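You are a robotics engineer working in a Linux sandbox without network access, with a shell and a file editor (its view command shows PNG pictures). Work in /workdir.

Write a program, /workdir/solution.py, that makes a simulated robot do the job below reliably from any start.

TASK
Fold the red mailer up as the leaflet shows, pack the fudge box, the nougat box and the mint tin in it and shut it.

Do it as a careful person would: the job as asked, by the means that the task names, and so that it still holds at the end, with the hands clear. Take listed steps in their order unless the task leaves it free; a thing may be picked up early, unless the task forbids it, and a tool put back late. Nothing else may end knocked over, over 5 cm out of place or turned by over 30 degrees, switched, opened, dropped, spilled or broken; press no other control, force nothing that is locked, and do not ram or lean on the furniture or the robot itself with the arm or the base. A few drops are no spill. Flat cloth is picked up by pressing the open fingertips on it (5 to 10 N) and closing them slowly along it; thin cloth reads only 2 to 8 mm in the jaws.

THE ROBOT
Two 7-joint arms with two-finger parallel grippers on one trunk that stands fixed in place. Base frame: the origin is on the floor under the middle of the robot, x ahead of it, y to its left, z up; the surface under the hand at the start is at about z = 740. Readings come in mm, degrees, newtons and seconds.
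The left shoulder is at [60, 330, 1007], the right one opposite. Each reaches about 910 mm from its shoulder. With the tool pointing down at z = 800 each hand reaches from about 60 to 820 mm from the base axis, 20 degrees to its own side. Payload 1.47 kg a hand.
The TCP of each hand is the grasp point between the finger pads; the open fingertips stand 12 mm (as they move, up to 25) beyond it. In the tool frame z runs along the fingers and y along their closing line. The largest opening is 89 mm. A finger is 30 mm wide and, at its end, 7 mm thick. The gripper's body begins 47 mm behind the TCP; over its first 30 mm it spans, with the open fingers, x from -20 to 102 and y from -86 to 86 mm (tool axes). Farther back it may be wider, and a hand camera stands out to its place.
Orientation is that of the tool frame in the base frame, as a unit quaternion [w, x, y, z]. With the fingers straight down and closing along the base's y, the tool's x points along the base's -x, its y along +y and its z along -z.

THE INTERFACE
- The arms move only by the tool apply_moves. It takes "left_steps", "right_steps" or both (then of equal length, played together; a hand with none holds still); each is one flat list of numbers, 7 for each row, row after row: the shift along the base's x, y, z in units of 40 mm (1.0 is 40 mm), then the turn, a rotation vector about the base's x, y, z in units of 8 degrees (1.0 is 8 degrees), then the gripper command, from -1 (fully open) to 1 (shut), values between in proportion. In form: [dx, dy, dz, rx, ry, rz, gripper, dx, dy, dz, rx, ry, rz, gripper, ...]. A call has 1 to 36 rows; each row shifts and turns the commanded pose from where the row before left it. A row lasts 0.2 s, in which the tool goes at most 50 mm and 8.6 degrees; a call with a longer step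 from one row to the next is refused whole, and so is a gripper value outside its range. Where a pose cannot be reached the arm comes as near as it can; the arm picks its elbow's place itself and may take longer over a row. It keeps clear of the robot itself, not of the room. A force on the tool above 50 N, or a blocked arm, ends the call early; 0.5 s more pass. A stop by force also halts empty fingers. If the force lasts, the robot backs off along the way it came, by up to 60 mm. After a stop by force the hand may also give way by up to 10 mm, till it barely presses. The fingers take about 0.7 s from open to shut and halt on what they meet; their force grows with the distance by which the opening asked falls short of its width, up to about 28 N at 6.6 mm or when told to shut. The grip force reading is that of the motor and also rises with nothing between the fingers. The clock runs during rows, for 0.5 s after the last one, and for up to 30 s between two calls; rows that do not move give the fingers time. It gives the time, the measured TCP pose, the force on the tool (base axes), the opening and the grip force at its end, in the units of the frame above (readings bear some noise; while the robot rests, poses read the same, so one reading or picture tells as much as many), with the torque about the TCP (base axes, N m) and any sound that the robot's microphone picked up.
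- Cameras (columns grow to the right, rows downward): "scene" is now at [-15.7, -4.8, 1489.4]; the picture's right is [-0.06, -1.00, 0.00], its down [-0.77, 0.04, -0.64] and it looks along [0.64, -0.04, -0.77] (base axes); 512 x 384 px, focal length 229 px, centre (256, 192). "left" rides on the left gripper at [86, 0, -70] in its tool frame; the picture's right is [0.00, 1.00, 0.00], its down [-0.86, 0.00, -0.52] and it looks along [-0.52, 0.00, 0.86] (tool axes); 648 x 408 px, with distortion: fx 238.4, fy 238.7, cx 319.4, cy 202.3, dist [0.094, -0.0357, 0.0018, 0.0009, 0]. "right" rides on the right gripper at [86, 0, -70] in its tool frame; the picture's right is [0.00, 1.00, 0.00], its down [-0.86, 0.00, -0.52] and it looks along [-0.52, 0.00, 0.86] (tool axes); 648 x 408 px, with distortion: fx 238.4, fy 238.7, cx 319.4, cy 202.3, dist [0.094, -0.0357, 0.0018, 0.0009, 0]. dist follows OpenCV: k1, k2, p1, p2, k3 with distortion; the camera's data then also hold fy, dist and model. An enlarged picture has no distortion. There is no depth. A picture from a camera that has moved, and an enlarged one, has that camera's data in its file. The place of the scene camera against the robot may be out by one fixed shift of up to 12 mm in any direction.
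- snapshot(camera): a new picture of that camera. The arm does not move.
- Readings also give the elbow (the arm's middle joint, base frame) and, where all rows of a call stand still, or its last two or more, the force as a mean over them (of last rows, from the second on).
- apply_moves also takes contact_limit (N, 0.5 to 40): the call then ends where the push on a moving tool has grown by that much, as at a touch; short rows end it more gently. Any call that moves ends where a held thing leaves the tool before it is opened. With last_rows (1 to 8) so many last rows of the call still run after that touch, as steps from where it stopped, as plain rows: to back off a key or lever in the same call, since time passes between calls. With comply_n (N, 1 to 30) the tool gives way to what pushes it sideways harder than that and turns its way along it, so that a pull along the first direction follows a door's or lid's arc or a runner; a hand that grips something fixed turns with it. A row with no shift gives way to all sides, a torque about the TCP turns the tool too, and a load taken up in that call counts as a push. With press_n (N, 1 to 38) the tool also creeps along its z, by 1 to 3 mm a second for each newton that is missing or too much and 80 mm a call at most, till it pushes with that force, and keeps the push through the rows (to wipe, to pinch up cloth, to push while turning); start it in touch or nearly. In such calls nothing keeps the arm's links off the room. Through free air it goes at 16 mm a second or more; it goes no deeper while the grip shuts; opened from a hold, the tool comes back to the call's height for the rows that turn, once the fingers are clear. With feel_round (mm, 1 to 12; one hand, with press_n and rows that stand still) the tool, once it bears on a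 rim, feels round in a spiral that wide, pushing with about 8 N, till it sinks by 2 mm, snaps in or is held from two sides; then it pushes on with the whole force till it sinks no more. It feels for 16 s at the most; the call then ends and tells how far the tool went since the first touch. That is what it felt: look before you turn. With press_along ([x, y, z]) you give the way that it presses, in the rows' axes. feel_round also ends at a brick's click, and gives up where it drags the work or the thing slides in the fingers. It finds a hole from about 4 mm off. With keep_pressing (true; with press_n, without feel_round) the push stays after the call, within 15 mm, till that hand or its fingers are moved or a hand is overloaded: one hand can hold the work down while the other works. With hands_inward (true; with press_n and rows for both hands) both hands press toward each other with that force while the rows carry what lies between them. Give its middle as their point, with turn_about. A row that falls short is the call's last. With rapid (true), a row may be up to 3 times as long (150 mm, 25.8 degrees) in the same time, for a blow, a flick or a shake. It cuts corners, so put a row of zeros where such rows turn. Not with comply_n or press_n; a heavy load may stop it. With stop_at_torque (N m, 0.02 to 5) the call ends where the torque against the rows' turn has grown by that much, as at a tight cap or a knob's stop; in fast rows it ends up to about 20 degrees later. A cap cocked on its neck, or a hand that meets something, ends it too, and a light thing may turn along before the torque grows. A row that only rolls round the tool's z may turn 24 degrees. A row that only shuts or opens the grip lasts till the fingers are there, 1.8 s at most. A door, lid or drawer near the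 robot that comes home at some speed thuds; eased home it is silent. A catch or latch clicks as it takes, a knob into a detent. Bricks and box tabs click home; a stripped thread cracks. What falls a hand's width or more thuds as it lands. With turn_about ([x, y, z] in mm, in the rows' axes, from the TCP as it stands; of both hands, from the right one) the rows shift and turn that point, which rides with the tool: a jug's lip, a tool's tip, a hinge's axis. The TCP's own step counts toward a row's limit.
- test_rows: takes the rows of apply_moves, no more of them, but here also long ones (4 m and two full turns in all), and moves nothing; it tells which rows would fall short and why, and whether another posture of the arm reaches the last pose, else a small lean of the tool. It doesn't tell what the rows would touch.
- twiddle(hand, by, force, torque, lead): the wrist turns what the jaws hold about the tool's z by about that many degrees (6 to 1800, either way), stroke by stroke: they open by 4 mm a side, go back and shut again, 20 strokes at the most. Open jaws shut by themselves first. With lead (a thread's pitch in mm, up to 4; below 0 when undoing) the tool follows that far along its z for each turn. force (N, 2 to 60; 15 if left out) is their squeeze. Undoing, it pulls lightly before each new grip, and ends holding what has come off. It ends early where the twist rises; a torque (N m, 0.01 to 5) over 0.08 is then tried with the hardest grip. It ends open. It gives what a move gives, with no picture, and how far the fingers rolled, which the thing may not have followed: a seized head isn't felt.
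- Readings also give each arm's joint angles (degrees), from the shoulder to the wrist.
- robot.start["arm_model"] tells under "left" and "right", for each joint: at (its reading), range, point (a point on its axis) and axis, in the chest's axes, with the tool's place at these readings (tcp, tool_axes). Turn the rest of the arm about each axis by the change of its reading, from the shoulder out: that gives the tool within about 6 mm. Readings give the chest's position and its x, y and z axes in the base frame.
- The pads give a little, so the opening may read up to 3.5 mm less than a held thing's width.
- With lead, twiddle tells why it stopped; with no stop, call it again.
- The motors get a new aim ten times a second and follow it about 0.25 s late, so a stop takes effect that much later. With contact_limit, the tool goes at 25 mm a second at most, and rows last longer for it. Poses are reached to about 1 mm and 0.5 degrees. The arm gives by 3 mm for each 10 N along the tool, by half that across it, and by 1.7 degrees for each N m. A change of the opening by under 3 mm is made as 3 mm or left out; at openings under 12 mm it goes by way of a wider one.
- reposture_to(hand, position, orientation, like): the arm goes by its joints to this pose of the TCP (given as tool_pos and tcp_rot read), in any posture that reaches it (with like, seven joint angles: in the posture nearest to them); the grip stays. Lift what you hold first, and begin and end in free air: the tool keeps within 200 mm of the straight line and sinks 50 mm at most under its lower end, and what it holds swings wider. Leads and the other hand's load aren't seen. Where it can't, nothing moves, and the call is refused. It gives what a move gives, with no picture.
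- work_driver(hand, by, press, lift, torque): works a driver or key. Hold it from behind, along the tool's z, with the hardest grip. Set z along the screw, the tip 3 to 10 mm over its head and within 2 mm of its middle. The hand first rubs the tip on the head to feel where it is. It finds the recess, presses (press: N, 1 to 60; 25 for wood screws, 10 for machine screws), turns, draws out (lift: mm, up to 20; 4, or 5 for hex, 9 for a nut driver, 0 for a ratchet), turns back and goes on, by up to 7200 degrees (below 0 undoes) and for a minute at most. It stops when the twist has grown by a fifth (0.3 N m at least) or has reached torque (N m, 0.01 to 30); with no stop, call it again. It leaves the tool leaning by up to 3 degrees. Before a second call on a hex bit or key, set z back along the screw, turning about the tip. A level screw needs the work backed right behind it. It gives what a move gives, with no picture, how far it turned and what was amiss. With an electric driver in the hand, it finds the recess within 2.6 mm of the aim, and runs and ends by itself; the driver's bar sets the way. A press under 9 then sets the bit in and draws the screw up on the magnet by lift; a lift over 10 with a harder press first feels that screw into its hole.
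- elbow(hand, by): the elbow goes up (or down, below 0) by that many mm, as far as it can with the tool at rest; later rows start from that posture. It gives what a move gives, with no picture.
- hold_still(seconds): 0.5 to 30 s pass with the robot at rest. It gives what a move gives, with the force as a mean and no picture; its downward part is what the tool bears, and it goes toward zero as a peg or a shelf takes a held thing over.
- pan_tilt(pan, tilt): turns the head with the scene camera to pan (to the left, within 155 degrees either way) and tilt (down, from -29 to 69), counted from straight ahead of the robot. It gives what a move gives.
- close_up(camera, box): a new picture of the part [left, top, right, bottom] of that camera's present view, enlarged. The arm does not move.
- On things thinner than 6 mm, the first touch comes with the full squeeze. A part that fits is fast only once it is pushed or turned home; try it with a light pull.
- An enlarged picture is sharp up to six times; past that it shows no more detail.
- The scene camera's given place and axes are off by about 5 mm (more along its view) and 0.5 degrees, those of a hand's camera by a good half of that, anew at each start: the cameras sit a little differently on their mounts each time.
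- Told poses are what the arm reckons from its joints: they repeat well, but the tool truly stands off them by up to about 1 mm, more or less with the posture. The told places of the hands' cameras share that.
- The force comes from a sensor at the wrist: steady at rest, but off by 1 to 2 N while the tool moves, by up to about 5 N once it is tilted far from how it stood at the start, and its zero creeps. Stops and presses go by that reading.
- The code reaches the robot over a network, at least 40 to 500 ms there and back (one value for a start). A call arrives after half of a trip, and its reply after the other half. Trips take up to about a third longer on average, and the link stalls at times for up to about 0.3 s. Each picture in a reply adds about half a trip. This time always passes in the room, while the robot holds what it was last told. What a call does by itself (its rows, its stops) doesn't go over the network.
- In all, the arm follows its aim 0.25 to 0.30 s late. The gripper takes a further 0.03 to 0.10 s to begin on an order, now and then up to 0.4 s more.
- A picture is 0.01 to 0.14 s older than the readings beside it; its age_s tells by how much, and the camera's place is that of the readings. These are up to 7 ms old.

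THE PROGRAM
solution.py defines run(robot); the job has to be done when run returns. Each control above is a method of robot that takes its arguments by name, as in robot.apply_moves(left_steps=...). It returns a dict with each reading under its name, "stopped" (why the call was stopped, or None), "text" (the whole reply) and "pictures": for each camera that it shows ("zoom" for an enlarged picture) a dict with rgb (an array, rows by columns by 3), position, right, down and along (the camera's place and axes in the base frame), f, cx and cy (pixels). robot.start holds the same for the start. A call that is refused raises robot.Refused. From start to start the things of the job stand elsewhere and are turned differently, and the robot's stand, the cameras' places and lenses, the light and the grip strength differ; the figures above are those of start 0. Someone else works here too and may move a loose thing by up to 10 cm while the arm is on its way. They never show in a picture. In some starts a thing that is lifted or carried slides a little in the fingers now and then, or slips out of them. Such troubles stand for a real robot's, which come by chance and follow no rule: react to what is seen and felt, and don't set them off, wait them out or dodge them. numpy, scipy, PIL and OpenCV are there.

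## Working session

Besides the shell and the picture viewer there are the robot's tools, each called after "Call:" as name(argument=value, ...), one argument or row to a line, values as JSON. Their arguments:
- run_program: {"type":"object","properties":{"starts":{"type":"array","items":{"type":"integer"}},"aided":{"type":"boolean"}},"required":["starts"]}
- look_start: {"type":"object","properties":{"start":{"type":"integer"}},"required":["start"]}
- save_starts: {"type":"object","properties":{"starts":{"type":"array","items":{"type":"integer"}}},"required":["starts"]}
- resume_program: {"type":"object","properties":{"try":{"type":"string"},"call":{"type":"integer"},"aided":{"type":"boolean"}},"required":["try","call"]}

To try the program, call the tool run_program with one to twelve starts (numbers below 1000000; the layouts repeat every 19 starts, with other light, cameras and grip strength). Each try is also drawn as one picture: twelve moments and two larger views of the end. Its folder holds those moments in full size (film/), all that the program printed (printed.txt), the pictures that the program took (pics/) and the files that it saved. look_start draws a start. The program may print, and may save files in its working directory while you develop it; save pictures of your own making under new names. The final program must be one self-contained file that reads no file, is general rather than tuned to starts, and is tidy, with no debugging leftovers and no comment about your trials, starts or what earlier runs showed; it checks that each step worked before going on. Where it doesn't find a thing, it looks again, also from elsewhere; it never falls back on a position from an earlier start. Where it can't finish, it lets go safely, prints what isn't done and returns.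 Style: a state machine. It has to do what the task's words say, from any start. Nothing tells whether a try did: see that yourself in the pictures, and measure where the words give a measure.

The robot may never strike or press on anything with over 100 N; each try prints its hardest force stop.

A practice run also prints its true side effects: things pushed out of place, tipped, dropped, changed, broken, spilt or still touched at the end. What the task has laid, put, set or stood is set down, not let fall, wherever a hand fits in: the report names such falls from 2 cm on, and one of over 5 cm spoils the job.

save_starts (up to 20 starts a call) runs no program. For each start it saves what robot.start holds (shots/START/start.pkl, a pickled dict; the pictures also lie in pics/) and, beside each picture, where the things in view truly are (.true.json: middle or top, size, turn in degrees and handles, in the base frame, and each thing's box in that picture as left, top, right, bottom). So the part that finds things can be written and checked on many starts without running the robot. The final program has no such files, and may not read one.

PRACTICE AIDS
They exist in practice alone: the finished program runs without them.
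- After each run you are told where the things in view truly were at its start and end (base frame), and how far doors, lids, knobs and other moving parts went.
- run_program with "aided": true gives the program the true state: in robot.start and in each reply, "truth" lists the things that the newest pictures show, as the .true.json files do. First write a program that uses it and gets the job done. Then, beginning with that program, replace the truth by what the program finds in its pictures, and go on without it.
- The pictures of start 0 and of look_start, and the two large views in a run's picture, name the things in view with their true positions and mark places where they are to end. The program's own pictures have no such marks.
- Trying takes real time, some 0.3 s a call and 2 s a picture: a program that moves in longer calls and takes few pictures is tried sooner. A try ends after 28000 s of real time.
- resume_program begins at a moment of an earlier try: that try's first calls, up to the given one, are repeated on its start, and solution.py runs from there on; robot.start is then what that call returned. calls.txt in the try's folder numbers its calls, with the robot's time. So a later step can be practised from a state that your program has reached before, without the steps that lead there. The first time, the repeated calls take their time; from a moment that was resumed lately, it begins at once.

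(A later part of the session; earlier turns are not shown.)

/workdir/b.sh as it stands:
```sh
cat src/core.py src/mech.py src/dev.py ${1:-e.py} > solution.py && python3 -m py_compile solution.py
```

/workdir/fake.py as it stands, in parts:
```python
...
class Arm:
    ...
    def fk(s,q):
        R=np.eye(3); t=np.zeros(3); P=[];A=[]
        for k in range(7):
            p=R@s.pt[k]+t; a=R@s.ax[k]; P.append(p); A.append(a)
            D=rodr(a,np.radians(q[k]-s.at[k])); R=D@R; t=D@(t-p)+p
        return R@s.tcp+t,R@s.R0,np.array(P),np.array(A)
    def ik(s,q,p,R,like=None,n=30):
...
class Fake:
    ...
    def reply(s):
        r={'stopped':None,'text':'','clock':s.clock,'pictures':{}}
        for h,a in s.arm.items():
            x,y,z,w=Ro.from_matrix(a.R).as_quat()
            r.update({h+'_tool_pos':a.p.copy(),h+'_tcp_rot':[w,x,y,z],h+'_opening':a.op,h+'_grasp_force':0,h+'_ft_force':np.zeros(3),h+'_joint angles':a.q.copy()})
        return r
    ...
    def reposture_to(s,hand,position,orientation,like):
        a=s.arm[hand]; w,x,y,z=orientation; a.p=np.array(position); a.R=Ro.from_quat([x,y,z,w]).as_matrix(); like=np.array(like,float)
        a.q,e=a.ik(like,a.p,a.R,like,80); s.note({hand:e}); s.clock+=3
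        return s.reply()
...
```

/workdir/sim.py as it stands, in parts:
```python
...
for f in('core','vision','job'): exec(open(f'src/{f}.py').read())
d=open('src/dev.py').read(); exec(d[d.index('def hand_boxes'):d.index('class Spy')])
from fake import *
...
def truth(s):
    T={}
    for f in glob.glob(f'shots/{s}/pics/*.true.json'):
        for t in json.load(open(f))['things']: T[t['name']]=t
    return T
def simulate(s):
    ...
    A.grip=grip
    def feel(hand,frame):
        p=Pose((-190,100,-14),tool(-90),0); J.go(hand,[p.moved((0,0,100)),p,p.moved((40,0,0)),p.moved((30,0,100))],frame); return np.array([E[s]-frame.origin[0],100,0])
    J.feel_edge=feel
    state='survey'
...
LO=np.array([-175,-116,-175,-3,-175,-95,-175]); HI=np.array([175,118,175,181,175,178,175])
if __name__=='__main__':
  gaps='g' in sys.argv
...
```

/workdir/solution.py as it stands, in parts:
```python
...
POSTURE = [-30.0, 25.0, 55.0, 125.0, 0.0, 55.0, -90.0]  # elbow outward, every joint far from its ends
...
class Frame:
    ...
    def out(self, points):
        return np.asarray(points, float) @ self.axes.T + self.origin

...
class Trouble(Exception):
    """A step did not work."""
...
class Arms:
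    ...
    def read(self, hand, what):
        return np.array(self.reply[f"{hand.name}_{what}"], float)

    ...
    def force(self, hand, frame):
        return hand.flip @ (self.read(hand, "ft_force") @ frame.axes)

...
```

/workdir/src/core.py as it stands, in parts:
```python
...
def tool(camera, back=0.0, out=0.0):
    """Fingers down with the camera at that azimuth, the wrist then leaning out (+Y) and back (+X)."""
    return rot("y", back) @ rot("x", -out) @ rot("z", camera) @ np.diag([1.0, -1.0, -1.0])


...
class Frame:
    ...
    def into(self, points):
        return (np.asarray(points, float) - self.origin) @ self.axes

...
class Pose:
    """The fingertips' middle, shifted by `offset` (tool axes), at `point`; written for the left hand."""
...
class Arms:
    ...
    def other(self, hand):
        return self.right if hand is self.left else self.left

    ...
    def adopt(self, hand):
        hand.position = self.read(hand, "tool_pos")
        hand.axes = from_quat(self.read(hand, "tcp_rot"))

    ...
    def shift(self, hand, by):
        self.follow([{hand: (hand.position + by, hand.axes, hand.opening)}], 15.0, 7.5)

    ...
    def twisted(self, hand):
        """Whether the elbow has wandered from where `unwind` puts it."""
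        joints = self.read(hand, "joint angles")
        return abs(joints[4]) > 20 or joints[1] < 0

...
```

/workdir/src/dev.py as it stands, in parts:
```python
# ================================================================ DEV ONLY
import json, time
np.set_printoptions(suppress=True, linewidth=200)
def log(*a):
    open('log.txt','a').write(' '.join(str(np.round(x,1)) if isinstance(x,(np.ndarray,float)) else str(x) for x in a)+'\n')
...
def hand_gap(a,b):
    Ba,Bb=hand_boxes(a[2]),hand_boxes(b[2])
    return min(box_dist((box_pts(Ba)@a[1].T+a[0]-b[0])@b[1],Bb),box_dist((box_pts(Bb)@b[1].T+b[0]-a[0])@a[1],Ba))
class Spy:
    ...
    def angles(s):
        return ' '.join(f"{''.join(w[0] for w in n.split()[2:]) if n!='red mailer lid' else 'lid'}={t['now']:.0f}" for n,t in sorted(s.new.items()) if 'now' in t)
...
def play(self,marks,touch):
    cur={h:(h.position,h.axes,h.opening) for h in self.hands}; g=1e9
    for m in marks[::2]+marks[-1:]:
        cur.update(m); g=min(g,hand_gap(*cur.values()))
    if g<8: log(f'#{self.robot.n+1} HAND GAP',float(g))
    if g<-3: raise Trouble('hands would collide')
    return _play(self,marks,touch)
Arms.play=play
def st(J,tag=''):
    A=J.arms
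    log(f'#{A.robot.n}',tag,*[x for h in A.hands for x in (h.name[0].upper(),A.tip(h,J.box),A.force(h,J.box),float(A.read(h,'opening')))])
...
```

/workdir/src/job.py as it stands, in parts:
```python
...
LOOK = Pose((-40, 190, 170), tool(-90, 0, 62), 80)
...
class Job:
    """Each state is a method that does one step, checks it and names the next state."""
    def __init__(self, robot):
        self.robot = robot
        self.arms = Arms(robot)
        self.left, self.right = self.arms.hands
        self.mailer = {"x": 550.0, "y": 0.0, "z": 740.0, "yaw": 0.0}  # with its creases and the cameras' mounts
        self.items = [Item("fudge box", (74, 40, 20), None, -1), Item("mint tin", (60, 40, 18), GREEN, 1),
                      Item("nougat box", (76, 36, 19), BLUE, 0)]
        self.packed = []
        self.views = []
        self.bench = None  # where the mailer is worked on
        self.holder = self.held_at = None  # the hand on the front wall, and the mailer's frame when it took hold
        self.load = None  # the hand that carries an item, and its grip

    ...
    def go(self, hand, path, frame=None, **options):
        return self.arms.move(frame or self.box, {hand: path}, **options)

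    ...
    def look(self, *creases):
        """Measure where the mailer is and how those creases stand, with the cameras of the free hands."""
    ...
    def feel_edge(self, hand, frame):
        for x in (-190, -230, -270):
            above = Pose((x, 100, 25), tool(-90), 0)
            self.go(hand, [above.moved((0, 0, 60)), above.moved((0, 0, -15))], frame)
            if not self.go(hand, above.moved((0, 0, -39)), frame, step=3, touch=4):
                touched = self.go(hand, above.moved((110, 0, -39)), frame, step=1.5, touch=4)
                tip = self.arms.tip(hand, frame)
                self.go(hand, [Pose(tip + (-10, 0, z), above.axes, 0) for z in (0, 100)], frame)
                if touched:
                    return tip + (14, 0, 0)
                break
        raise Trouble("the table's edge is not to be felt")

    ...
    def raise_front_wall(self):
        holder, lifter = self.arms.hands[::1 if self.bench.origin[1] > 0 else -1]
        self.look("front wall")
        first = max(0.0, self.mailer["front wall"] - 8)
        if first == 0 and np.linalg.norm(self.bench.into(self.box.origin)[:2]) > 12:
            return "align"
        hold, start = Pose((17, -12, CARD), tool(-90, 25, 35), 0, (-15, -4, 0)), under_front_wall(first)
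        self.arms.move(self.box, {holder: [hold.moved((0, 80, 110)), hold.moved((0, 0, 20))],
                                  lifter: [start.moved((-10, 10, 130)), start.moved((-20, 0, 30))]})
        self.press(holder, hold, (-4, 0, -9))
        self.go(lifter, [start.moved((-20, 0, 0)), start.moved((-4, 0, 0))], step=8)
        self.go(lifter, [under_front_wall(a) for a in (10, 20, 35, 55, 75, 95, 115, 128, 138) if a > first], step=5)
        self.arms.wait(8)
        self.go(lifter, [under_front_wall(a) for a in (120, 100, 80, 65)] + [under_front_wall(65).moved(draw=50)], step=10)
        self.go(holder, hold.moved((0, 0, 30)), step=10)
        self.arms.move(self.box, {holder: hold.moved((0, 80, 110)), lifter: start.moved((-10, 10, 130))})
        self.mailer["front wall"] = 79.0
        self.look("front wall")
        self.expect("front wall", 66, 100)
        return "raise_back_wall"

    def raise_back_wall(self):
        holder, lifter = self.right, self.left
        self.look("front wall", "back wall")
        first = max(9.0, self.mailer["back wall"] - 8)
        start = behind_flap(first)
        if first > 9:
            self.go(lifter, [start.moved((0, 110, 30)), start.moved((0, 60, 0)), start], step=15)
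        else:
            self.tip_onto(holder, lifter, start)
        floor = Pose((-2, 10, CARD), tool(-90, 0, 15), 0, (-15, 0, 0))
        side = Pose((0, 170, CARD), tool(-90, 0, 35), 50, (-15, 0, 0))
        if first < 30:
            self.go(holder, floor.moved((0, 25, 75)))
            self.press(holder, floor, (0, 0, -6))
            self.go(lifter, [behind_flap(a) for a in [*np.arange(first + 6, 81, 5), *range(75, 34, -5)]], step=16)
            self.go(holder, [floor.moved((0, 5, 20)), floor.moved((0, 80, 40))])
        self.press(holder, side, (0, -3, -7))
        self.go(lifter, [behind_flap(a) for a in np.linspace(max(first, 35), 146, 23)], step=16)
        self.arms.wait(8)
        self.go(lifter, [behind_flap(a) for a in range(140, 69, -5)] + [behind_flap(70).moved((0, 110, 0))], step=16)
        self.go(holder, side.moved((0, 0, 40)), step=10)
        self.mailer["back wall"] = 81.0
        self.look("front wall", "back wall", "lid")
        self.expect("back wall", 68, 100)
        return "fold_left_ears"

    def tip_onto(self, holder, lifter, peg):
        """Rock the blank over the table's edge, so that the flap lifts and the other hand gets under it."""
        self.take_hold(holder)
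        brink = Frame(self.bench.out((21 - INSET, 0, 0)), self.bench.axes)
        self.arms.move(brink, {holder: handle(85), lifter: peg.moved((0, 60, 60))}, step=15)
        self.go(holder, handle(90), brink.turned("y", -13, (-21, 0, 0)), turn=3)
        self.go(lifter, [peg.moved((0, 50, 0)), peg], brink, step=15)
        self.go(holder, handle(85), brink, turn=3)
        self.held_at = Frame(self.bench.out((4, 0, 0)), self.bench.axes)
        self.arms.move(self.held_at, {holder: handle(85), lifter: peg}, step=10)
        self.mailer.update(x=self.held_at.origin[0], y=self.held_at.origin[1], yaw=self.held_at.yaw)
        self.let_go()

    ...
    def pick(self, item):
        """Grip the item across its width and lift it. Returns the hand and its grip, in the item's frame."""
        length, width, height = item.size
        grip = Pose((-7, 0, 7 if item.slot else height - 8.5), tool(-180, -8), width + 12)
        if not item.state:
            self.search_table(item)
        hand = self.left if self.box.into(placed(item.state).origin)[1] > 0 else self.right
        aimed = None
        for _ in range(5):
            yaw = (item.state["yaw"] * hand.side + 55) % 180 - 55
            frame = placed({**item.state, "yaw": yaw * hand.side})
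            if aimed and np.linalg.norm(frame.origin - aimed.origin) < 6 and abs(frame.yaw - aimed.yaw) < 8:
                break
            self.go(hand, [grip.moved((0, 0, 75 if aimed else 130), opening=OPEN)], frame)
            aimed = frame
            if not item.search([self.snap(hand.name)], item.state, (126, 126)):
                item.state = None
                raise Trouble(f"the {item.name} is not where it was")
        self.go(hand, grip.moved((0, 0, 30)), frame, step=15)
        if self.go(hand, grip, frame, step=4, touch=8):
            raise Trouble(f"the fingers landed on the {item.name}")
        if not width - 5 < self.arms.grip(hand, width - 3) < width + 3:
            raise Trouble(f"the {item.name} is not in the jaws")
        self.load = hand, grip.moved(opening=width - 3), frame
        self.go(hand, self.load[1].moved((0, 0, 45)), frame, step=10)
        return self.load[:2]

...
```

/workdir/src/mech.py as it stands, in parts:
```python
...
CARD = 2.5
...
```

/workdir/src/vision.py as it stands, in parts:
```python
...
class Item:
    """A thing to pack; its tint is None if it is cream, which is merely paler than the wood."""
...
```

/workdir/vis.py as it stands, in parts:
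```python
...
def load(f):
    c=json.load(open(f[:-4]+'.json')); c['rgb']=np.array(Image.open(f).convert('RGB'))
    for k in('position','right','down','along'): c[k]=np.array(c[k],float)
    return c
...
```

```bash
cd /workdir && python3 - <<'E'
j=open('src/job.py').read()
j=j.replace('(item.state["yaw"] * hand.side + 55) % 180 - 55','(item.state["yaw"] * hand.side + 10) % 180 - 10')
j=j.replace('''        self.held_at = Frame(self.bench.out((4, 0, 0)), self.bench.axes)
''','''        self.held_at = Frame(self.bench.out((np.interp(self.bench.origin[0], (450, 550), (4, -10)), 0, 0)), self.bench.axes)
''')
j=j.replace('''        holder, lifter = self.right, self.left
        self.look("front wall", "back wall")''','''        lifter, holder = self.arms.hands[::1 if self.bench.origin[1] > 0 else -1]
        self.look("front wall", "back wall")''')
j=j.replace('''        self.load = None  # the hand''','''        self.rest_angle = 0.0  # of the front wall, when it is let go
        self.load = None  # the hand''')
open('src/job.py','w').write(j)
d=open('src/dev.py').read()
d=d[:d.index('def st(J')]
d=d.replace("import json, time","import json, time, pickle, base64")
d=d.replace("    if g<-3: raise Trouble('hands would collide')\n","    if g<-5: raise Trouble('hands would collide')\n")
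d+='''
STATES='survey find_edge align raise_front_wall raise_back_wall fold_left_ears fold_right_ears right_back_wall fold_right_side fold_left_side pack fold_lid_parts shut_lid'.split()
class Halt(Exception): pass
def dump(J):
    fr=lambda f:None if f is None else (f.origin,f.axes)
    return dict(mailer=J.mailer,items=[i.state for i in J.items],packed=[J.items.index(i) for i in J.packed],bench=fr(J.bench),held_at=fr(J.held_at),
                holder=J.holder and J.holder.name,rest=J.rest_angle,cmd=[(h.position,h.axes,h.opening) for h in J.arms.hands])
def restore(J,d):
    J.mailer=d['mailer']; J.packed=[J.items[k] for k in d['packed']]; J.rest_angle=d['rest']
    for i,s in zip(J.items,d['items']): i.state=s
    J.bench=d['bench'] and Frame(*d['bench']); J.held_at=d['held_at'] and Frame(*d['held_at']); J.holder=d['holder'] and getattr(J,d['holder'])
    for h,c in zip(J.arms.hands,d['cmd']): h.position,h.axes,h.opening=c
def wrap_state(name):
    f=getattr(Job,name)
    def g(J):
        r=J.robot
        if name==CFG.get('stop') : raise Halt
        log(f'== #{r.n} {name} t={r.clock:.0f}'); pickle.dump((name,r.n,dump(J)),open(f'st_{r.n}.pkl','wb'))
        try: return f(J)
        except Exception as e: log(f'#{r.n} FAIL',repr(e)[:200]); raise
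    setattr(Job,name,g)
for n in STATES: wrap_state(n)
short=lambda n:''.join(w[0] for w in n.split()) if ' ' in n else n
def tname(c): return 'red mailer '+{'flap':'tuck flap','left wing':'left lid wing','right wing':'right lid wing'}.get(c,c)
_snap=Job.snap
def snap(J,cam):
    v=_snap(J,cam); v.n=J.robot.n; v.truth=dict(J.robot.new); J.robot.seen={**getattr(J.robot,'seen',{}),**v.truth}
    pickle.dump((cam,v.truth,J.mailer),open(f'v_{v.n}.pkl','wb')); return v
Job.snap=snap
_measure=Job.measure
def measure(J,guess,creases):
    t0=time.process_time(); s,share=_measure(J,guess,creases); T={k:v for w in J.views for k,v in w.truth.items()}; m=T.get('red mailer')
    pickle.dump(([v.n for v in J.views],guess,creases,s,share,T),open(f'm_{J.robot.n}.pkl','wb'))
    e=f"err({s['x']-m['centre'][0]:.1f},{s['y']-m['centre'][1]:.1f},{(s['yaw']-m['yaw'])%360-90 if True else 0:.1f})" if m else ''
    log(f"#{J.robot.n} look ({s['x']:.0f},{s['y']:.0f},{s['yaw']:.1f}) sh={share:.2f} {e}",*[f"{short(c)}={s.get(c,0):.0f}"+(f"/{T[tname(c)]['now']:.0f}" if tname(c) in T else '') for c in creases],
        '|',*[f"{short(c)}~{s.get(c,0):.0f}/{T[tname(c)]['now']:.0f}" for c in PANELS if c not in creases and c!='floor' and tname(c) in T and abs(s.get(c,0)-T[tname(c)]['now'])>4],f'{time.process_time()-t0:.1f}s')
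    return s,share
Job.measure=measure
_search=Item.search
def search(it,views,around,reach):
    ok=_search(it,views,around,reach); t={k:v for w in views for k,v in w.truth.items()}.get(it.name); s=it.state
    pickle.dump(([v.n for v in views],it.name,around,reach,ok,s,t),open(f'i_{views[-1].n}_{it.name[:4]}.pkl','wb'))
    log(f'#{views[-1].n} item',it.name,ok,*([f"({s['x']:.0f},{s['y']:.0f},{s['yaw']:.0f})"] if ok else []),*([f"err({s['x']-t['centre'][0]:.1f},{s['y']-t['centre'][1]:.1f},{(s['yaw']-t['yaw']+90)%180-90:.1f}) z={t['centre'][2]} tilt={t.get('tilt')}"] if ok and t else [t and t['centre']]))
    return ok
Item.search=search
_press=Job.press
def press(J,hand,pose,by,frame=None):
    try: _press(J,hand,pose,by,frame)
    finally: log(f'#{J.robot.n} press',hand.name,J.arms.force(hand,J.box))
Job.press=press
def run(robot):
    S=Spy(robot); state='survey'
    J=Job(S)
    if CFG.get('saved'):
        state,S.n,d=pickle.loads(base64.b64decode(CFG['saved'])); restore(J,d)
    try: J.run(CFG.get('state') or state)
    except Halt: pass
    log(f'END #{S.n} t={S.clock:.0f}',S.angles())
'''
open('src/dev.py','w').write(d)
open('b.py','w').write('''"""b.py final | [stop=STATE] [from=RUNPREFIX:CALL] [state=STATE]"""
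import sys,glob,base64,py_compile
a=dict(x.split('=') if '=' in x else (x,1) for x in sys.argv[1:])
src=''.join(open(f'src/{f}.py').read()+'\\n' for f in('core','vision','job')).rstrip()+'\\n'
if 'final' not in a:
    if 'from' in a:
        r,n=a.pop('from').split(':'); a['saved']=base64.b64encode(open(glob.glob(f'runs/{r}*')[0]+f'/st_{n}.pkl','rb').read()).decode()
    src+=f'\\nCFG={a!r}\\n'+open('src/dev.py').read()
open('solution.py','w').write(src); py_compile.compile('solution.py',doraise=True)
''')
E
mv src/mech.py src/mech_old2.py; rm -f b.sh
python3 -c "
import json,glob
print(sorted({t['name'] for f in glob.glob('shots/*/pics/*.true.json') for t in json.load(open(f))['things']}))"
(python3 sim.py 1 2 5 7 g > /tmp/a.txt &  python3 sim.py 9 10 12 13 g > /tmp/b.txt; wait); cat /tmp/a.txt /tmp/b.txt; python3 b.py
```

```text
['fudge box', 'mint tin', 'nougat box', 'red mailer', 'red mailer back wall', 'red mailer front wall', 'red mailer inside', 'red mailer left back ear', 'red mailer left front ear', 'red mailer left inner wall', 'red mailer left lid wing', 'red mailer left outer wall', 'red mailer left wall top', 'red mailer lid', 'red mailer right back ear', 'red mailer right front ear', 'red mailer right inner wall', 'red mailer right lid wing', 'red mailer right outer wall', 'red mailer right wall top', 'red mailer tuck flap']
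1 [337.   0.] 572s find_edge l gap-6 | align l gap-2 | raise_front_wall l q4=181 r127 gap6 | raise_back_wall l q4=181 r126 | raise_back_wall r q4=181 | fold_left_ears l q4=180 | fold_left_ears r q4=181 r127 | fold_right_ears l q4=181 r128 | fold_right_ears r q4=180 | fold_left_side l q6=-90 | fold_lid_parts r q7=-175
2 [540.   0.] 546s find_edge l gap-5 | raise_front_wall l q3=173 gap10
5 [550.   0.] 553s find_edge l gap3 | raise_front_wall l q3=175 gap9
7 [460.  80.] 551s find_edge l gap-6 | raise_front_wall l gap6 | raise_front_wall r q3=175
9 [432. 109.] 567s find_edge l gap-6 | raise_front_wall l gap6 | raise_front_wall r q3=175 | fold_left_side l q7=-170
10 [492.  99.] 554s find_edge l gap-6 | raise_front_wall l gap7 | raise_front_wall r q3=175
12 [ 500. -120.] 556s find_edge l gap-6 | raise_front_wall l gap6
13 [450.  32.] 561s find_edge l gap-6 | raise_front_wall l gap10 | raise_front_wall r q3=175
```

```bash
cd /workdir && python3 - <<'E'
j=open('src/job.py').read()
j=j.replace('''        for x in (-190, -230, -270):
            above''','''        self.go(self.arms.other(hand), LOOK, frame)
        for x in (-190, -230, -270):
            above''')
j=j.replace("Pose((17, -12, CARD), tool(-90, 25, 35), 0, (-15, -4, 0))","Pose((17, -5, CARD), tool(-90, 25, 35), 0, (-15, -4, 0))")
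open('src/job.py','w').write(j)
s=open('sim.py').read()
s=s.replace("    def feel(hand,frame):\n","    def feel(hand,frame):\n        J.go(A.other(hand),LOOK,frame)\n")
open('sim.py','w').write(s)
E
python3 - <<'E'
import sys; sys.argv=['x']
exec(open('/workdir/sim.py').read().split("if __name__")[0].replace("'src/","'/workdir/src/"))
F,J=simulate(13)
for k,(tag,tr) in enumerate(F.trace):
    if tag in('find_edge','align','raise_front_wall'):
        g=hand_gap(*[(t[1],t[2],t[3]) for t in tr.values()])
        if g<16: print(k,tag,round(g),[J.bench.into(t[1]).round() for t in tr.values()])
print(tool(-90,25,35).round(2))
E
```

```text
212 raise_front_wall 15 [array([22., -3., 21.]), array([-26., -30.,  67.])]
213 raise_front_wall 13 [array([22., -3., 21.]), array([-23., -30.,  64.])]
214 raise_front_wall 13 [array([22., -3., 21.]), array([-20., -30.,  61.])]
215 raise_front_wall 15 [array([22., -3., 21.]), array([-26., -30.,  66.])]
[[ 0.24 -0.91 -0.35]
 [-0.82 -0.   -0.57]
 [ 0.52  0.42 -0.74]]
```

```bash
cd /workdir && python3 b.py stop=fold_left_ears
```

```text
(no output)
```

Call:
run_program(
  starts=[17,5],
  aided=true,
)

```text
start 17: the program crashed; ended at 1 s after 2 calls; force stops 0; side effects: none; picture: runs/035_start17/film.png
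truly, at the start (base frame, mm): red mailer middle [422.0, -78.0, 741.0], turned -117.0 degrees; fudge box middle [371.0, -323.0, 750.0], turned -124.0 degrees; red mailer inside top [426.0, -80.0, 743.0], turned -117.0 degrees; nougat box middle [479.0, 314.0, 749.0], turned -9.0 degrees; mint tin middle [464.0, -312.0, 749.0], turned -68.0 degrees; red mailer right lid wing middle [510.0, -233.0, 741.0], turned to 0.0 degrees (shut 90.0, open 0.0); red mailer right back ear middle [440.0, -205.0, 741.0], turned to 0.0 degrees (shut 90.0, open 0.0); red mailer tuck flap middle [618.0, -178.0, 741.0], turned to -0.0 degrees (shut 90.0, open 0.0); red mailer lid middle [555.0, -146.0, 741.0], turned to -0.0 degrees (shut 90.0, open 0.0); red mailer right inner wall middle [339.0, -240.0, 741.0], turned to -0.0 degrees (shut 90.0, open 0.0); red mailer right wall top middle [354.0, -212.0, 741.0], turned to -0.0 degrees (shut 90.0, open 0.0); red mailer right outer wall middle [369.0, -183.0, 741.0], turned to -0.0 degrees (shut 90.0, open 0.0); red mailer back wall middle [489.0, -113.0, 741.0], turned to -0.0 degrees (shut 90.0, open 0.0); red mailer left front ear middle [404.0, 49.0, 741.0], turned to -0.0 degrees (shut 90.0, open 0.0); red mailer left outer wall middle [476.0, 26.0, 741.0], turned to -0.0 degrees (shut 90.0, open 0.0); red mailer left wall top middle [490.0, 55.0, 741.0], turned to -0.0 degrees (shut 90.0, open 0.0)
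truly, at the end (base frame, mm): red mailer middle [422.0, -78.0, 741.0], turned -117.0 degrees; fudge box middle [371.0, -323.0, 750.0], turned -124.0 degrees; red mailer inside top [426.0, -80.0, 743.0], turned -117.0 degrees; nougat box middle [479.0, 314.0, 749.0], turned -9.0 degrees; mint tin middle [464.0, -312.0, 749.0], turned -68.0 degrees; red mailer right lid wing middle [510.0, -233.0, 741.0], turned to 0.0 degrees (shut 90.0, open 0.0); red mailer right back ear middle [440.0, -205.0, 741.0], turned to 0.0 degrees (shut 90.0, open 0.0); red mailer tuck flap middle [618.0, -178.0, 741.0], turned to -0.0 degrees (shut 90.0, open 0.0); red mailer lid middle [555.0, -146.0, 741.0], turned to -0.0 degrees (shut 90.0, open 0.0); red mailer right inner wall middle [339.0, -240.0, 741.0], turned to -0.0 degrees (shut 90.0, open 0.0); red mailer right wall top middle [354.0, -212.0, 741.0], turned to -0.0 degrees (shut 90.0, open 0.0); red mailer right outer wall middle [369.0, -183.0, 741.0], turned to -0.0 degrees (shut 90.0, open 0.0); red mailer back wall middle [489.0, -113.0, 741.0], turned to -0.0 degrees (shut 90.0, open 0.0); red mailer left front ear middle [404.0, 49.0, 741.0], turned to -0.0 degrees (shut 90.0, open 0.0); red mailer left outer wall middle [476.0, 26.0, 741.0], turned to -0.0 degrees (shut 90.0, open 0.0); red mailer left wall top middle [490.0, 55.0, 741.0], turned to -0.0 degrees (shut 90.0, open 0.0)
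truly, parts that move: red mailer right lid wing turns from 90 (shut) to 0 (open) degrees: 0 at the start, 0 to 0 on the way, 0 at the end; red mailer right back ear turns from 90 (shut) to 0 (open) degrees: 0 at the start, 0 to 0 on the way, 0 at the end; red mailer tuck flap turns from 90 (shut) to 0 (open) degrees: -0 at the start, -0 to -0 on the way, -0 at the end; red mailer lid turns from 90 (shut) to 0 (open) degrees: -0 at the start, -0 to -0 on the way, -0 at the end; red mailer right inner wall turns from 90 (shut) to 0 (open) degrees: -0 at the start, -0 to -0 on the way, -0 at the end; red mailer right wall top turns from 90 (shut) to 0 (open) degrees: -0 at the start, -0 to -0 on the way, -0 at the end; red mailer right outer wall turns from 90 (shut) to 0 (open) degrees: -0 at the start, -0 to -0 on the way, -0 at the end; red mailer back wall turns from 90 (shut) to 0 (open) degrees: -0 at the start, -0 to -0 on the way, -0 at the end
Traceback (most recent call last):
  File "solution.py", line 1238, in run
    try: J.run(CFG.get('state') or state)
         ~~~~~^^^^^^^^^^^^^^^^^^^^^^^^^^^
  File "solution.py", line 650, in run
    state = getattr(self, state)()
  File "solution.py", line 1201, in g
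    try: return f(J)
                ~^^^
  File "solution.py", line 756, in survey
    rough, score = search_mailer([self.snap(name) for name in ("scene", "left", "right")], whole, (300, 400), 88)
                                  ~~~~~~~~~^^^^^^
  File "solution.py", line 1209, in snap
    v=_snap(J,cam); v.n=J.robot.n; v.truth=dict(J.robot.new); J.robot.seen={**getattr(J.robot,'seen',{}),**v.truth}
                                                                           ^^^^^^^^^^^^^^^^^^^^^^^^^^^^^^^^^^^^^^^^
TypeError: 'function' object is not a mapping

start 5: the program crashed; ended at 1 s after 2 calls; force stops 0; side effects: none; picture: runs/035_start5/film.png
truly, at the start (base frame, mm): red mailer middle [591.0, -35.0, 741.0], turned -94.0 degrees; fudge box middle [580.0, -343.0, 750.0], turned -88.0 degrees; red mailer inside top [595.0, -35.0, 743.0], turned -94.0 degrees; nougat box middle [678.0, 312.0, 749.0], turned -101.0 degrees; mint tin middle [700.0, -335.0, 749.0], turned -85.0 degrees; red mailer left front ear middle [525.0, 76.0, 741.0], turned to -0.0 degrees (shut 90.0, open 0.0); red mailer left inner wall middle [605.0, 146.0, 741.0], turned to -0.0 degrees (shut 90.0, open 0.0); red mailer left wall top middle [603.0, 115.0, 741.0], turned to -0.0 degrees (shut 90.0, open 0.0); red mailer left outer wall middle [600.0, 82.0, 741.0], turned to -0.0 degrees (shut 90.0, open 0.0); red mailer right front ear middle [509.0, -134.0, 741.0], turned to -0.0 degrees (shut 90.0, open 0.0); red mailer front wall middle [516.0, -29.0, 741.0], turned to 0.0 degrees (shut 90.0, open 0.0); red mailer right inner wall middle [577.0, -216.0, 741.0], turned to -0.0 degrees (shut 90.0, open 0.0); red mailer right wall top middle [579.0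, -184.0, 741.0], turned to -0.0 degrees (shut 90.0, open 0.0); red mailer right outer wall middle [582.0, -152.0, 741.0], turned to -0.0 degrees (shut 90.0, open 0.0); red mailer left back ear middle [673.0, 64.0, 741.0], turned to 0.0 degrees (shut 90.0, open 0.0); red mailer right back ear middle [656.0, -145.0, 741.0], turned to 0.0 degrees (shut 90.0, open 0.0)
truly, at the end (base frame, mm): red mailer middle [591.0, -35.0, 741.0], turned -94.0 degrees; fudge box middle [580.0, -343.0, 750.0], turned -88.0 degrees; red mailer inside top [595.0, -35.0, 743.0], turned -94.0 degrees; nougat box middle [678.0, 312.0, 749.0], turned -101.0 degrees; mint tin middle [700.0, -335.0, 749.0], turned -85.0 degrees; red mailer left front ear middle [525.0, 76.0, 741.0], turned to -0.0 degrees (shut 90.0, open 0.0); red mailer left inner wall middle [605.0, 146.0, 741.0], turned to -0.0 degrees (shut 90.0, open 0.0); red mailer left wall top middle [603.0, 115.0, 741.0], turned to -0.0 degrees (shut 90.0, open 0.0); red mailer left outer wall middle [600.0, 82.0, 741.0], turned to -0.0 degrees (shut 90.0, open 0.0); red mailer right front ear middle [509.0, -134.0, 741.0], turned to -0.0 degrees (shut 90.0, open 0.0); red mailer front wall middle [516.0, -29.0, 741.0], turned to 0.0 degrees (shut 90.0, open 0.0); red mailer right inner wall middle [577.0, -216.0, 741.0], turned to -0.0 degrees (shut 90.0, open 0.0); red mailer right wall top middle [579.0, -184.0, 741.0], turned to -0.0 degrees (shut 90.0, open 0.0); red mailer right outer wall middle [582.0, -152.0, 741.0], turned to -0.0 degrees (shut 90.0, open 0.0); red mailer left back ear middle [673.0, 64.0, 741.0], turned to 0.0 degrees (shut 90.0, open 0.0); red mailer right back ear middle [656.0, -145.0, 741.0],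 turned to 0.0 degrees (shut 90.0, open 0.0)
truly, parts that move: red mailer left front ear turns from 90 (shut) to 0 (open) degrees: -0 at the start, -0 to -0 on the way, -0 at the end; red mailer left inner wall turns from 90 (shut) to 0 (open) degrees: -0 at the start, -0 to -0 on the way, -0 at the end; red mailer left wall top turns from 90 (shut) to 0 (open) degrees: -0 at the start, -0 to -0 on the way, -0 at the end; red mailer left outer wall turns from 90 (shut) to 0 (open) degrees: -0 at the start, -0 to -0 on the way, -0 at the end; red mailer right front ear turns from 90 (shut) to 0 (open) degrees: -0 at the start, -0 to -0 on the way, -0 at the end; red mailer front wall turns from 90 (shut) to 0 (open) degrees: 0 at the start, 0 to 0 on the way, 0 at the end; red mailer right inner wall turns from 90 (shut) to 0 (open) degrees: -0 at the start, -0 to -0 on the way, -0 at the end; red mailer right wall top turns from 90 (shut) to 0 (open) degrees: -0 at the start, -0 to -0 on the way, -0 at the end
Traceback (most recent call last):
  File "solution.py", line 1238, in run
    try: J.run(CFG.get('state') or state)
         ~~~~~^^^^^^^^^^^^^^^^^^^^^^^^^^^
  File "solution.py", line 650, in run
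    state = getattr(self, state)()
  File "solution.py", line 1201, in g
    try: return f(J)
                ~^^^
  File "solution.py", line 756, in survey
    rough, score = search_mailer([self.snap(name) for name in ("scene", "left", "right")], whole, (300, 400), 88)
                                  ~~~~~~~~~^^^^^^
  File "solution.py", line 1209, in snap
    v=_snap(J,cam); v.n=J.robot.n; v.truth=dict(J.robot.new); J.robot.seen={**getattr(J.robot,'seen',{}),**v.truth}
                                                                           ^^^^^^^^^^^^^^^^^^^^^^^^^^^^^^^^^^^^^^^^
TypeError: 'function' object is not a mapping
```

```bash
cd /workdir && sed -i "s/; J.robot.seen={.*\$//" src/dev.py && grep -n "v=_snap" src/dev.py && python3 b.py stop=fold_left_ears
```

```text
86:    v=_snap(J,cam); v.n=J.robot.n; v.truth=dict(J.robot.new)
```

Call:
run_program(
  starts=[17],
  aided=true,
)

```text
start 17: the program ran to its end; ended at 96 s after 48 calls; force stops 0; side effects: none; picture: runs/036_start17/film.png
truly, at the start (base frame, mm): red mailer middle [422.0, -78.0, 741.0], turned -117.0 degrees; fudge box middle [371.0, -323.0, 750.0], turned -124.0 degrees; red mailer inside top [426.0, -80.0, 743.0], turned -117.0 degrees; nougat box middle [479.0, 314.0, 749.0], turned -9.0 degrees; mint tin middle [464.0, -312.0, 749.0], turned -68.0 degrees; red mailer right lid wing middle [510.0, -233.0, 741.0], turned to 0.0 degrees (shut 90.0, open 0.0); red mailer right back ear middle [440.0, -205.0, 741.0], turned to 0.0 degrees (shut 90.0, open 0.0); red mailer tuck flap middle [618.0, -178.0, 741.0], turned to -0.0 degrees (shut 90.0, open 0.0); red mailer lid middle [555.0, -146.0, 741.0], turned to -0.0 degrees (shut 90.0,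 open 0.0); red mailer right inner wall middle [339.0, -240.0, 741.0], turned to -0.0 degrees (shut 90.0, open 0.0); red mailer right wall top middle [354.0, -212.0, 741.0], turned to -0.0 degrees (shut 90.0, open 0.0); red mailer right outer wall middle [369.0, -183.0, 741.0], turned to -0.0 degrees (shut 90.0, open 0.0); red mailer back wall middle [489.0, -113.0, 741.0], turned to -0.0 degrees (shut 90.0, open 0.0); red mailer left front ear middle [404.0, 49.0, 741.0], turned to -0.0 degrees (shut 90.0, open 0.0); red mailer left outer wall middle [476.0, 26.0, 741.0], turned to -0.0 degrees (shut 90.0, open 0.0); red mailer left wall top middle [490.0, 55.0, 741.0], turned to -0.0 degrees (shut 90.0, open 0.0)
truly, at the end (base frame, mm): red mailer middle [358.0, -4.0, 742.0], turned -99.0 degrees; fudge box middle [371.0, -323.0, 750.0], turned -124.0 degrees; red mailer inside top [362.0, -4.0, 743.0], turned -99.0 degrees; nougat box middle [479.0, 314.0, 749.0], turned -9.0 degrees; mint tin middle [464.0, -312.0, 749.0], turned -68.0 degrees; red mailer right inner wall middle [330.0, -183.0, 742.0], turned to -0.0 degrees (shut 90.0, open 0.0); red mailer right wall top middle [334.0, -152.0, 742.0], turned to -0.0 degrees (shut 90.0, open 0.0); red mailer left inner wall middle [387.0, 175.0, 742.0], turned to -0.0 degrees (shut 90.0, open 0.0); red mailer left front ear middle [302.0, 111.0, 742.0], turned to 0.0 degrees (shut 90.0, open 0.0); red mailer right outer wall middle [340.0, -120.0, 742.0], turned to 0.1 degrees (shut 90.0, open 0.0); red mailer left wall top middle [382.0, 144.0, 742.0], turned to 0.0 degrees (shut 90.0, open 0.0); red mailer right front ear middle [269.0, -96.0, 742.0], turned to 0.0 degrees (shut 90.0, open 0.0); red mailer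 left outer wall middle [377.0, 112.0, 742.0], turned to 0.0 degrees (shut 90.0, open 0.0); red mailer right back ear middle [415.0, -119.0, 742.0], turned to 0.0 degrees (shut 90.0, open 0.0); red mailer left back ear middle [448.0, 88.0, 742.0], turned to 0.0 degrees (shut 90.0, open 0.0); red mailer front wall middle [284.0, 8.0, 742.0], turned to 0.0 degrees (shut 90.0, open 0.0)
truly, parts that move: red mailer right lid wing turns from 90 (shut) to 0 (open) degrees: 0 at the start, 0 to 0 on the way, 0 at the end; red mailer right back ear turns from 90 (shut) to 0 (open) degrees: 0 at the start, 0 to 0 on the way, 0 at the end; red mailer tuck flap turns from 90 (shut) to 0 (open) degrees: -0 at the start, -0 to -0 on the way, -0 at the end; red mailer lid turns from 90 (shut) to 0 (open) degrees: -0 at the start, -0 to -0 on the way, -0 at the end; red mailer right inner wall turns from 90 (shut) to 0 (open) degrees: -0 at the start, -0 to -0 on the way, -0 at the end; red mailer right wall top turns from 90 (shut) to 0 (open) degrees: -0 at the start, -0 to -0 on the way, -0 at the end; red mailer right outer wall turns from 90 (shut) to 0 (open) degrees: -0 at the start, -0 to 0.1 on the way, 0.1 at the end; red mailer back wall turns from 90 (shut) to 0 (open) degrees: -0 at the start, -0 to -0 on the way, 0 at the end
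align: it found no way there; nothing moved
align: it found no way there; nothing moved
align: it found no way there; nothing moved
Not done: align and all that follows. The mailer is not shut.
```

```bash
cd /workdir; d=$(ls -d runs/* | tail -1); cat $d/log.txt | tr -s ' '; tail -5 $d/printed.txt
```

```text
== #0 survey t=0
#12 item fudge box True (369,-327,56) err(-2.3,-3.6,0.2) z=750.0 tilt=0
#12 item mint tin True (463,-311,-68) err(-1.0,1.3,0.0) z=749.0 tilt=0
#12 item nougat box True (480,315,-10) err(0.7,0.7,-0.9) z=749.0 tilt=0
== #15 find_edge t=23
== #25 align t=57
#30 look (422,-79,-27.2) sh=0.94 err(-0.3,-0.8,-0.2) | 0.2s
#33 press left [-2.2 0.9 10.7]
#35 STOP stopped in row 3 (left hand): the held thing left the tool; the commanded pose is now the 
#37 FAIL Refused('it found no way there; nothing moved')
== #39 align t=86
#40 FAIL Refused('it found no way there; nothing moved')
== #42 align t=91
#43 FAIL Refused('it found no way there; nothing moved')
END #45 t=96 fw=0 lbe=0 lfe=0 liw=-0 low=0 lwt=0 rbe=0 rfe=0 riw=-0 row=0 rwt=-0
align: it found no way there; nothing moved
align: it found no way there; nothing moved
align: it found no way there; nothing moved
Not done: align and all that follows. The mailer is not shut.
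```

```bash
cd /workdir && d=$(ls -d runs/* | tail -1); cut -c1-330 $d/calls.txt | sed -n '8,9p;27,31p;36,42p'; cat $d/q.txt
```

```text
8 14.3 s snapshot
9 14.6 s snapshot
27 63.7 s reposture_to
28 64.9 s reposture_to
29 65.1 s snapshot
30 65.3 s snapshot
31 68.7 s apply_moves
36 78.7 s apply_moves
37 82.1 s apply_moves
38 84.0 s apply_moves
39 85.8 s apply_moves
40 87.1 s apply_moves
41 89.0 s apply_moves
42 90.8 s apply_moves
7 left [-83, 56, 95, 140, 5, 34, -86]
7 right [-102, 60, 92, 131, -1, 60, -93]
10 left [-51, 27, 92, 113, -29, 70, -108]
10 right [-85, 40, 111, 124, -38, 76, -118]
13 left [-28, 14, 59, 108, -4, 59, 6]
13 right [-92, 7, 101, 118, 3, 61, -17]
16 right [-110, 75, 92, 155, -19, 45, -80]
17 left [-6, -20, 69, 164, 40, 29, -64]
18 left [-19, -10, 80, 165, 31, 19, -58]
19 left [-38, -7, 93, 162, 23, 18, -57]
20 left [1, -36, 53, 159, 37, 51, -67]
21 left [-5, -9, -8, 150, 61, 75, -140]
22 right [-92, 12, 141, 166, -18, 24, -24]
23 right [-87, 4, 137, 166, -9, 17, -31]
24 right [-85, 1, 133, 163, -1, 17, -40]
25 right [-94, 29, 142, 160, -24, 46, -21]
26 left [2, -10, 0, 152, 74, 67, -138]
26 right [-118, 80, 92, 148, -21, 60, -82]
31 left [4, 36, 50, 108, -35, 52, -46]
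32 left [8, 41, 46, 109, -39, 47, -43]
33 left [8, 42, 44, 108, -40, 46, -43]
34 left [0, 22, 47, 137, -34, 31, -13]
35 left [-4, 19, 51, 138, -29, 33, -17]
36 left [-8, 15, 56, 138, -22, 36, -22]
37 left [-16, -25, -2, 164, 58, 79, -141]
37 right [-129, 92, 90, 168, -36, 57, -67]
38 left [-18, -36, -2, 161, 55, 87, -130]
39 right [-126, 96, 104, 165, -27, 61, -59]
40 left [-16, -25, -2, 164, 58, 79, -141]
40 right [-129, 92, 90, 168, -36, 57, -67]
41 left [-18, -35, -2, 161, 55, 87, -130]
42 right [-125, 96, 104, 165, -27, 61, -59]
43 left [-16, -25, -2, 164, 58, 79, -141]
43 right [-129, 92, 90, 168, -36, 57, -67]
44 left [-17, -35, -3, 161, 55, 87, -129]
45 right [-125, 96, 104, 165, -28, 61, -59]
```

```bash
cd /workdir && python3 - <<'E'
from fake import *
np.set_printoptions(suppress=True,linewidth=200,precision=0)
a=Fake(17).arm['left']; like=np.array([-100.0, 60.0, 92.0,148,0,45,-95])
for q in ([2,-10,0,152,74,67,-138],[-16,-25,-2,164,58,79,-141]):
    q=np.array(q,float); p,R,_,_=a.fk(q)
    for dx in (0,60,120,180):
        q1=q.copy()
        for x in np.arange(0,dx+1,20): q1,_=a.ik(q1,p+(x,0,0),R)
        q2,e=a.ik(like,p+(dx,0,0),R,like,80)
        P=np.array([a.fk(q1+t*(q2-q1))[0] for t in np.linspace(0,1,21)])-p-(dx,0,0)
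        print(p+(dx,0,0),q1,q2,'dev',np.linalg.norm(P,axis=1).max().round(),'sink',P[:,2].min().round())
E
```

```text
[385. 129. 918.] [   2.  -10.    0.  152.   74.   67. -138.] [-97.  61.  96. 159.   4.  26. -90.] dev 220.0 sink -171.0
[445. 129. 918.] [   2.    1.   -0.  140.   73.   68. -137.] [-85.  60.  90. 147.   4.  29. -91.] dev 200.0 sink -164.0
[505. 129. 918.] [   2.   10.   -0.  128.   72.   69. -135.] [-75.  61.  85. 134.   3.  32. -90.] dev 181.0 sink -154.0
[565. 129. 918.] [   1.   20.   -1.  115.   71.   70. -131.] [-65.  63.  80. 121.   1.  37. -89.] dev 163.0 sink -141.0
[306. 205. 919.] [ -16.  -25.   -2.  164.   58.   79. -141.] [-132.   68.  104.  169.   -3.   48.  -93.] dev 200.0 sink -129.0
[366. 205. 919.] [ -14.  -12.   -0.  153.   62.   76. -142.] [-115.   63.   98.  159.   -0.   43.  -94.] dev 193.0 sink -142.0
[426. 205. 919.] [ -12.   -1.    1.  142.   63.   75. -141.] [-101.   61.   92.  148.    1.   42.  -94.] dev 179.0 sink -143.0
[486. 205. 919.] [ -12.    8.    2.  130.   64.   75. -138.] [-89.  61.  87. 136.   1.  43. -94.] dev 164.0 sink -137.0
```

```bash
cd /workdir && cat src/core.py > solution.py && cat >> solution.py <<'E'

def run(robot):
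    A=Arms(robot); L,R=A.hands
    def q(tag): print(tag,round(A.reply['clock'],1),*[np.round(A.read(h,'joint angles')).astype(int).tolist() for h in A.hands])
    def re(h,like,shift=(0,0,0)):
        x,y,z,w=Rotation.from_matrix(h.axes).as_quat()
        try:
            A.reply=robot.reposture_to(hand=h.name,position=[float(v) for v in h.position+shift],orientation=[float(v) for v in (w,x,y,z)],like=[float(v) for v in like]); A.adopt(h); q(f'ok {np.round(like)}')
            print('   ',A.reply['text'].split('\n')[0][:200])
        except robot.Refused as e: print('refused',like,e)
    q('start'); tw=A.read(L,'joint angles')
    A.shift(L,np.array([120.,0,0])); q('shifted'); tw2=A.read(L,'joint angles')
    re(L,POSTURE); re(L,tw2)
    re(L,[-95,20,90,145,45,60,-125]); re(L,POSTURE); 
    A.shift(L,np.array([-120.,0,0])); q('back')
    re(L,tw); re(L,[-150,30,130,165,45,65,-125]); re(L,POSTURE)
    for by in (80,80,-80,-80):
        A.reply=robot.elbow(hand='left',by=by); q(f'elbow {by}')
E
```

```text
(no output)
```

Call:
resume_program(
  try="036_start17",
  call=37,
)

```text
start 17: the program ran to its end; ended at 112 s after 13 calls; force stops 0; side effects: none; picture: runs/037_start17/film.png
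truly, at the start (base frame, mm): red mailer middle [422.0, -78.0, 741.0], turned -117.0 degrees; fudge box middle [371.0, -323.0, 750.0], turned -124.0 degrees; red mailer inside top [426.0, -80.0, 743.0], turned -117.0 degrees; nougat box middle [479.0, 314.0, 749.0], turned -9.0 degrees; mint tin middle [464.0, -312.0, 749.0], turned -68.0 degrees; red mailer right lid wing middle [510.0, -233.0, 741.0], turned to 0.0 degrees (shut 90.0, open 0.0); red mailer right back ear middle [440.0, -205.0, 741.0], turned to 0.0 degrees (shut 90.0, open 0.0); red mailer tuck flap middle [618.0, -178.0, 741.0], turned to -0.0 degrees (shut 90.0, open 0.0); red mailer lid middle [555.0, -146.0, 741.0], turned to -0.0 degrees (shut 90.0, open 0.0); red mailer right inner wall middle [339.0, -240.0, 741.0], turned to -0.0 degrees (shut 90.0, open 0.0); red mailer right wall top middle [354.0, -212.0, 741.0], turned to -0.0 degrees (shut 90.0, open 0.0); red mailer right outer wall middle [369.0, -183.0, 741.0], turned to -0.0 degrees (shut 90.0, open 0.0); red mailer back wall middle [489.0, -113.0, 741.0], turned to -0.0 degrees (shut 90.0, open 0.0); red mailer left front ear middle [404.0, 49.0, 741.0], turned to -0.0 degrees (shut 90.0, open 0.0); red mailer left outer wall middle [476.0, 26.0, 741.0], turned to -0.0 degrees (shut 90.0, open 0.0); red mailer left wall top middle [490.0, 55.0, 741.0], turned to -0.0 degrees (shut 90.0, open 0.0)
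truly, at the end (base frame, mm): red mailer middle [358.0, -4.0, 742.0], turned -99.0 degrees; fudge box middle [371.0, -323.0, 750.0], turned -124.0 degrees; red mailer inside top [362.0, -4.0, 743.0], turned -99.0 degrees; nougat box middle [479.0, 314.0, 749.0], turned -9.0 degrees; mint tin middle [464.0, -312.0, 749.0], turned -68.0 degrees; red mailer right inner wall middle [330.0, -183.0, 742.0], turned to -0.0 degrees (shut 90.0, open 0.0); red mailer right wall top middle [334.0, -152.0, 742.0], turned to -0.0 degrees (shut 90.0, open 0.0); red mailer left inner wall middle [387.0, 175.0, 742.0], turned to -0.0 degrees (shut 90.0, open 0.0); red mailer right outer wall middle [340.0, -120.0, 742.0], turned to 0.1 degrees (shut 90.0, open 0.0); red mailer left front ear middle [302.0, 111.0, 742.0], turned to 0.0 degrees (shut 90.0, open 0.0); red mailer left wall top middle [382.0, 144.0, 742.0], turned to 0.0 degrees (shut 90.0, open 0.0); red mailer right front ear middle [269.0, -96.0, 742.0], turned to 0.0 degrees (shut 90.0, open 0.0); red mailer left outer wall middle [377.0, 112.0, 742.0], turned to 0.0 degrees (shut 90.0, open 0.0); red mailer right back ear middle [415.0, -119.0, 742.0], turned to 0.0 degrees (shut 90.0, open 0.0); red mailer left back ear middle [448.0, 88.0, 742.0], turned to 0.0 degrees (shut 90.0, open 0.0); red mailer front wall middle [284.0, 8.0, 742.0], turned to 0.0 degrees (shut 90.0, open 0.0)
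truly, parts that move: red mailer right lid wing turns from 90 (shut) to 0 (open) degrees: 0 at the start, 0 to 0 on the way, 0 at the end; red mailer right back ear turns from 90 (shut) to 0 (open) degrees: 0 at the start, 0 to 0 on the way, 0 at the end; red mailer tuck flap turns from 90 (shut) to 0 (open) degrees: -0 at the start, -0 to -0 on the way, -0 at the end; red mailer lid turns from 90 (shut) to 0 (open) degrees: -0 at the start, -0 to -0 on the way, -0 at the end; red mailer right inner wall turns from 90 (shut) to 0 (open) degrees: -0 at the start, -0 to -0 on the way, -0 at the end; red mailer right wall top turns from 90 (shut) to 0 (open) degrees: -0 at the start, -0 to -0 on the way, -0 at the end; red mailer right outer wall turns from 90 (shut) to 0 (open) degrees: -0 at the start, -0 to 0.1 on the way, 0.1 at the end; red mailer back wall turns from 90 (shut) to 0 (open) degrees: -0 at the start, -0 to -0 on the way, 0 at the end
start 82.1 [-16, -25, -2, 164, 58, 79, -141] [-129, 92, 90, 168, -36, 57, -67]
shifted 84.4 [-12, -2, 0, 142, 63, 75, -140] [-129, 92, 90, 168, -36, 57, -67]
ok [-100.   60.   92.  148.    0.   45.  -95.] 88.3 [-101, 62, 92, 148, 0, 41, -93] [-129, 92, 90, 168, -36, 57, -67]
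    clock: 88.3
ok [ -12.   -2.   -0.  142.   63.   75. -140.] 91.2 [-22, -2, 11, 142, 64, 75, -140] [-129, 92, 90, 168, -36, 57, -67]
    clock: 91.2
ok [ -95   20   90  145   45   60 -125] 93.9 [-106, 24, 98, 145, 46, 56, -128] [-129, 92, 90, 168, -36, 57, -67]
    clock: 93.9
ok [-100.   60.   92.  148.    0.   45.  -95.] 95.7 [-101, 62, 92, 148, 0, 42, -92] [-129, 92, 90, 168, -36, 57, -67]
    clock: 95.7
back 98.7 [-129, 90, 91, 168, -34, 56, -68] [-129, 92, 90, 168, -36, 57, -67]
ok [ -16.  -25.   -2.  164.   58.   79. -141.] 103.7 [-17, -25, -1, 164, 58, 80, -140] [-129, 92, 90, 168, -36, 57, -67]
    clock: 103.7
ok [-150   30  130  165   45   65 -125] 107.4 [-147, 40, 129, 167, 37, 58, -122] [-129, 92, 90, 168, -36, 57, -67]
    clock: 107.4
refused [-100.0, 60.0, 92.0, 148.0, 0.0, 45.0, -95.0] it found no way there; nothing moved
elbow 80 108.9 [-173, 28, 155, 165, 52, 71, -135] [-129, 92, 90, 168, -36, 57, -67]
elbow 80 110.0 [-173, 28, 155, 165, 52, 71, -135] [-129, 92, 90, 168, -36, 57, -67]
elbow -80 111.4 [-148, 40, 129, 167, 37, 58, -123] [-129, 92, 90, 168, -36, 57, -67]
elbow -80 112.4 [-148, 40, 129, 167, 38, 58, -123] [-129, 92, 90, 168, -36, 57, -67]
```

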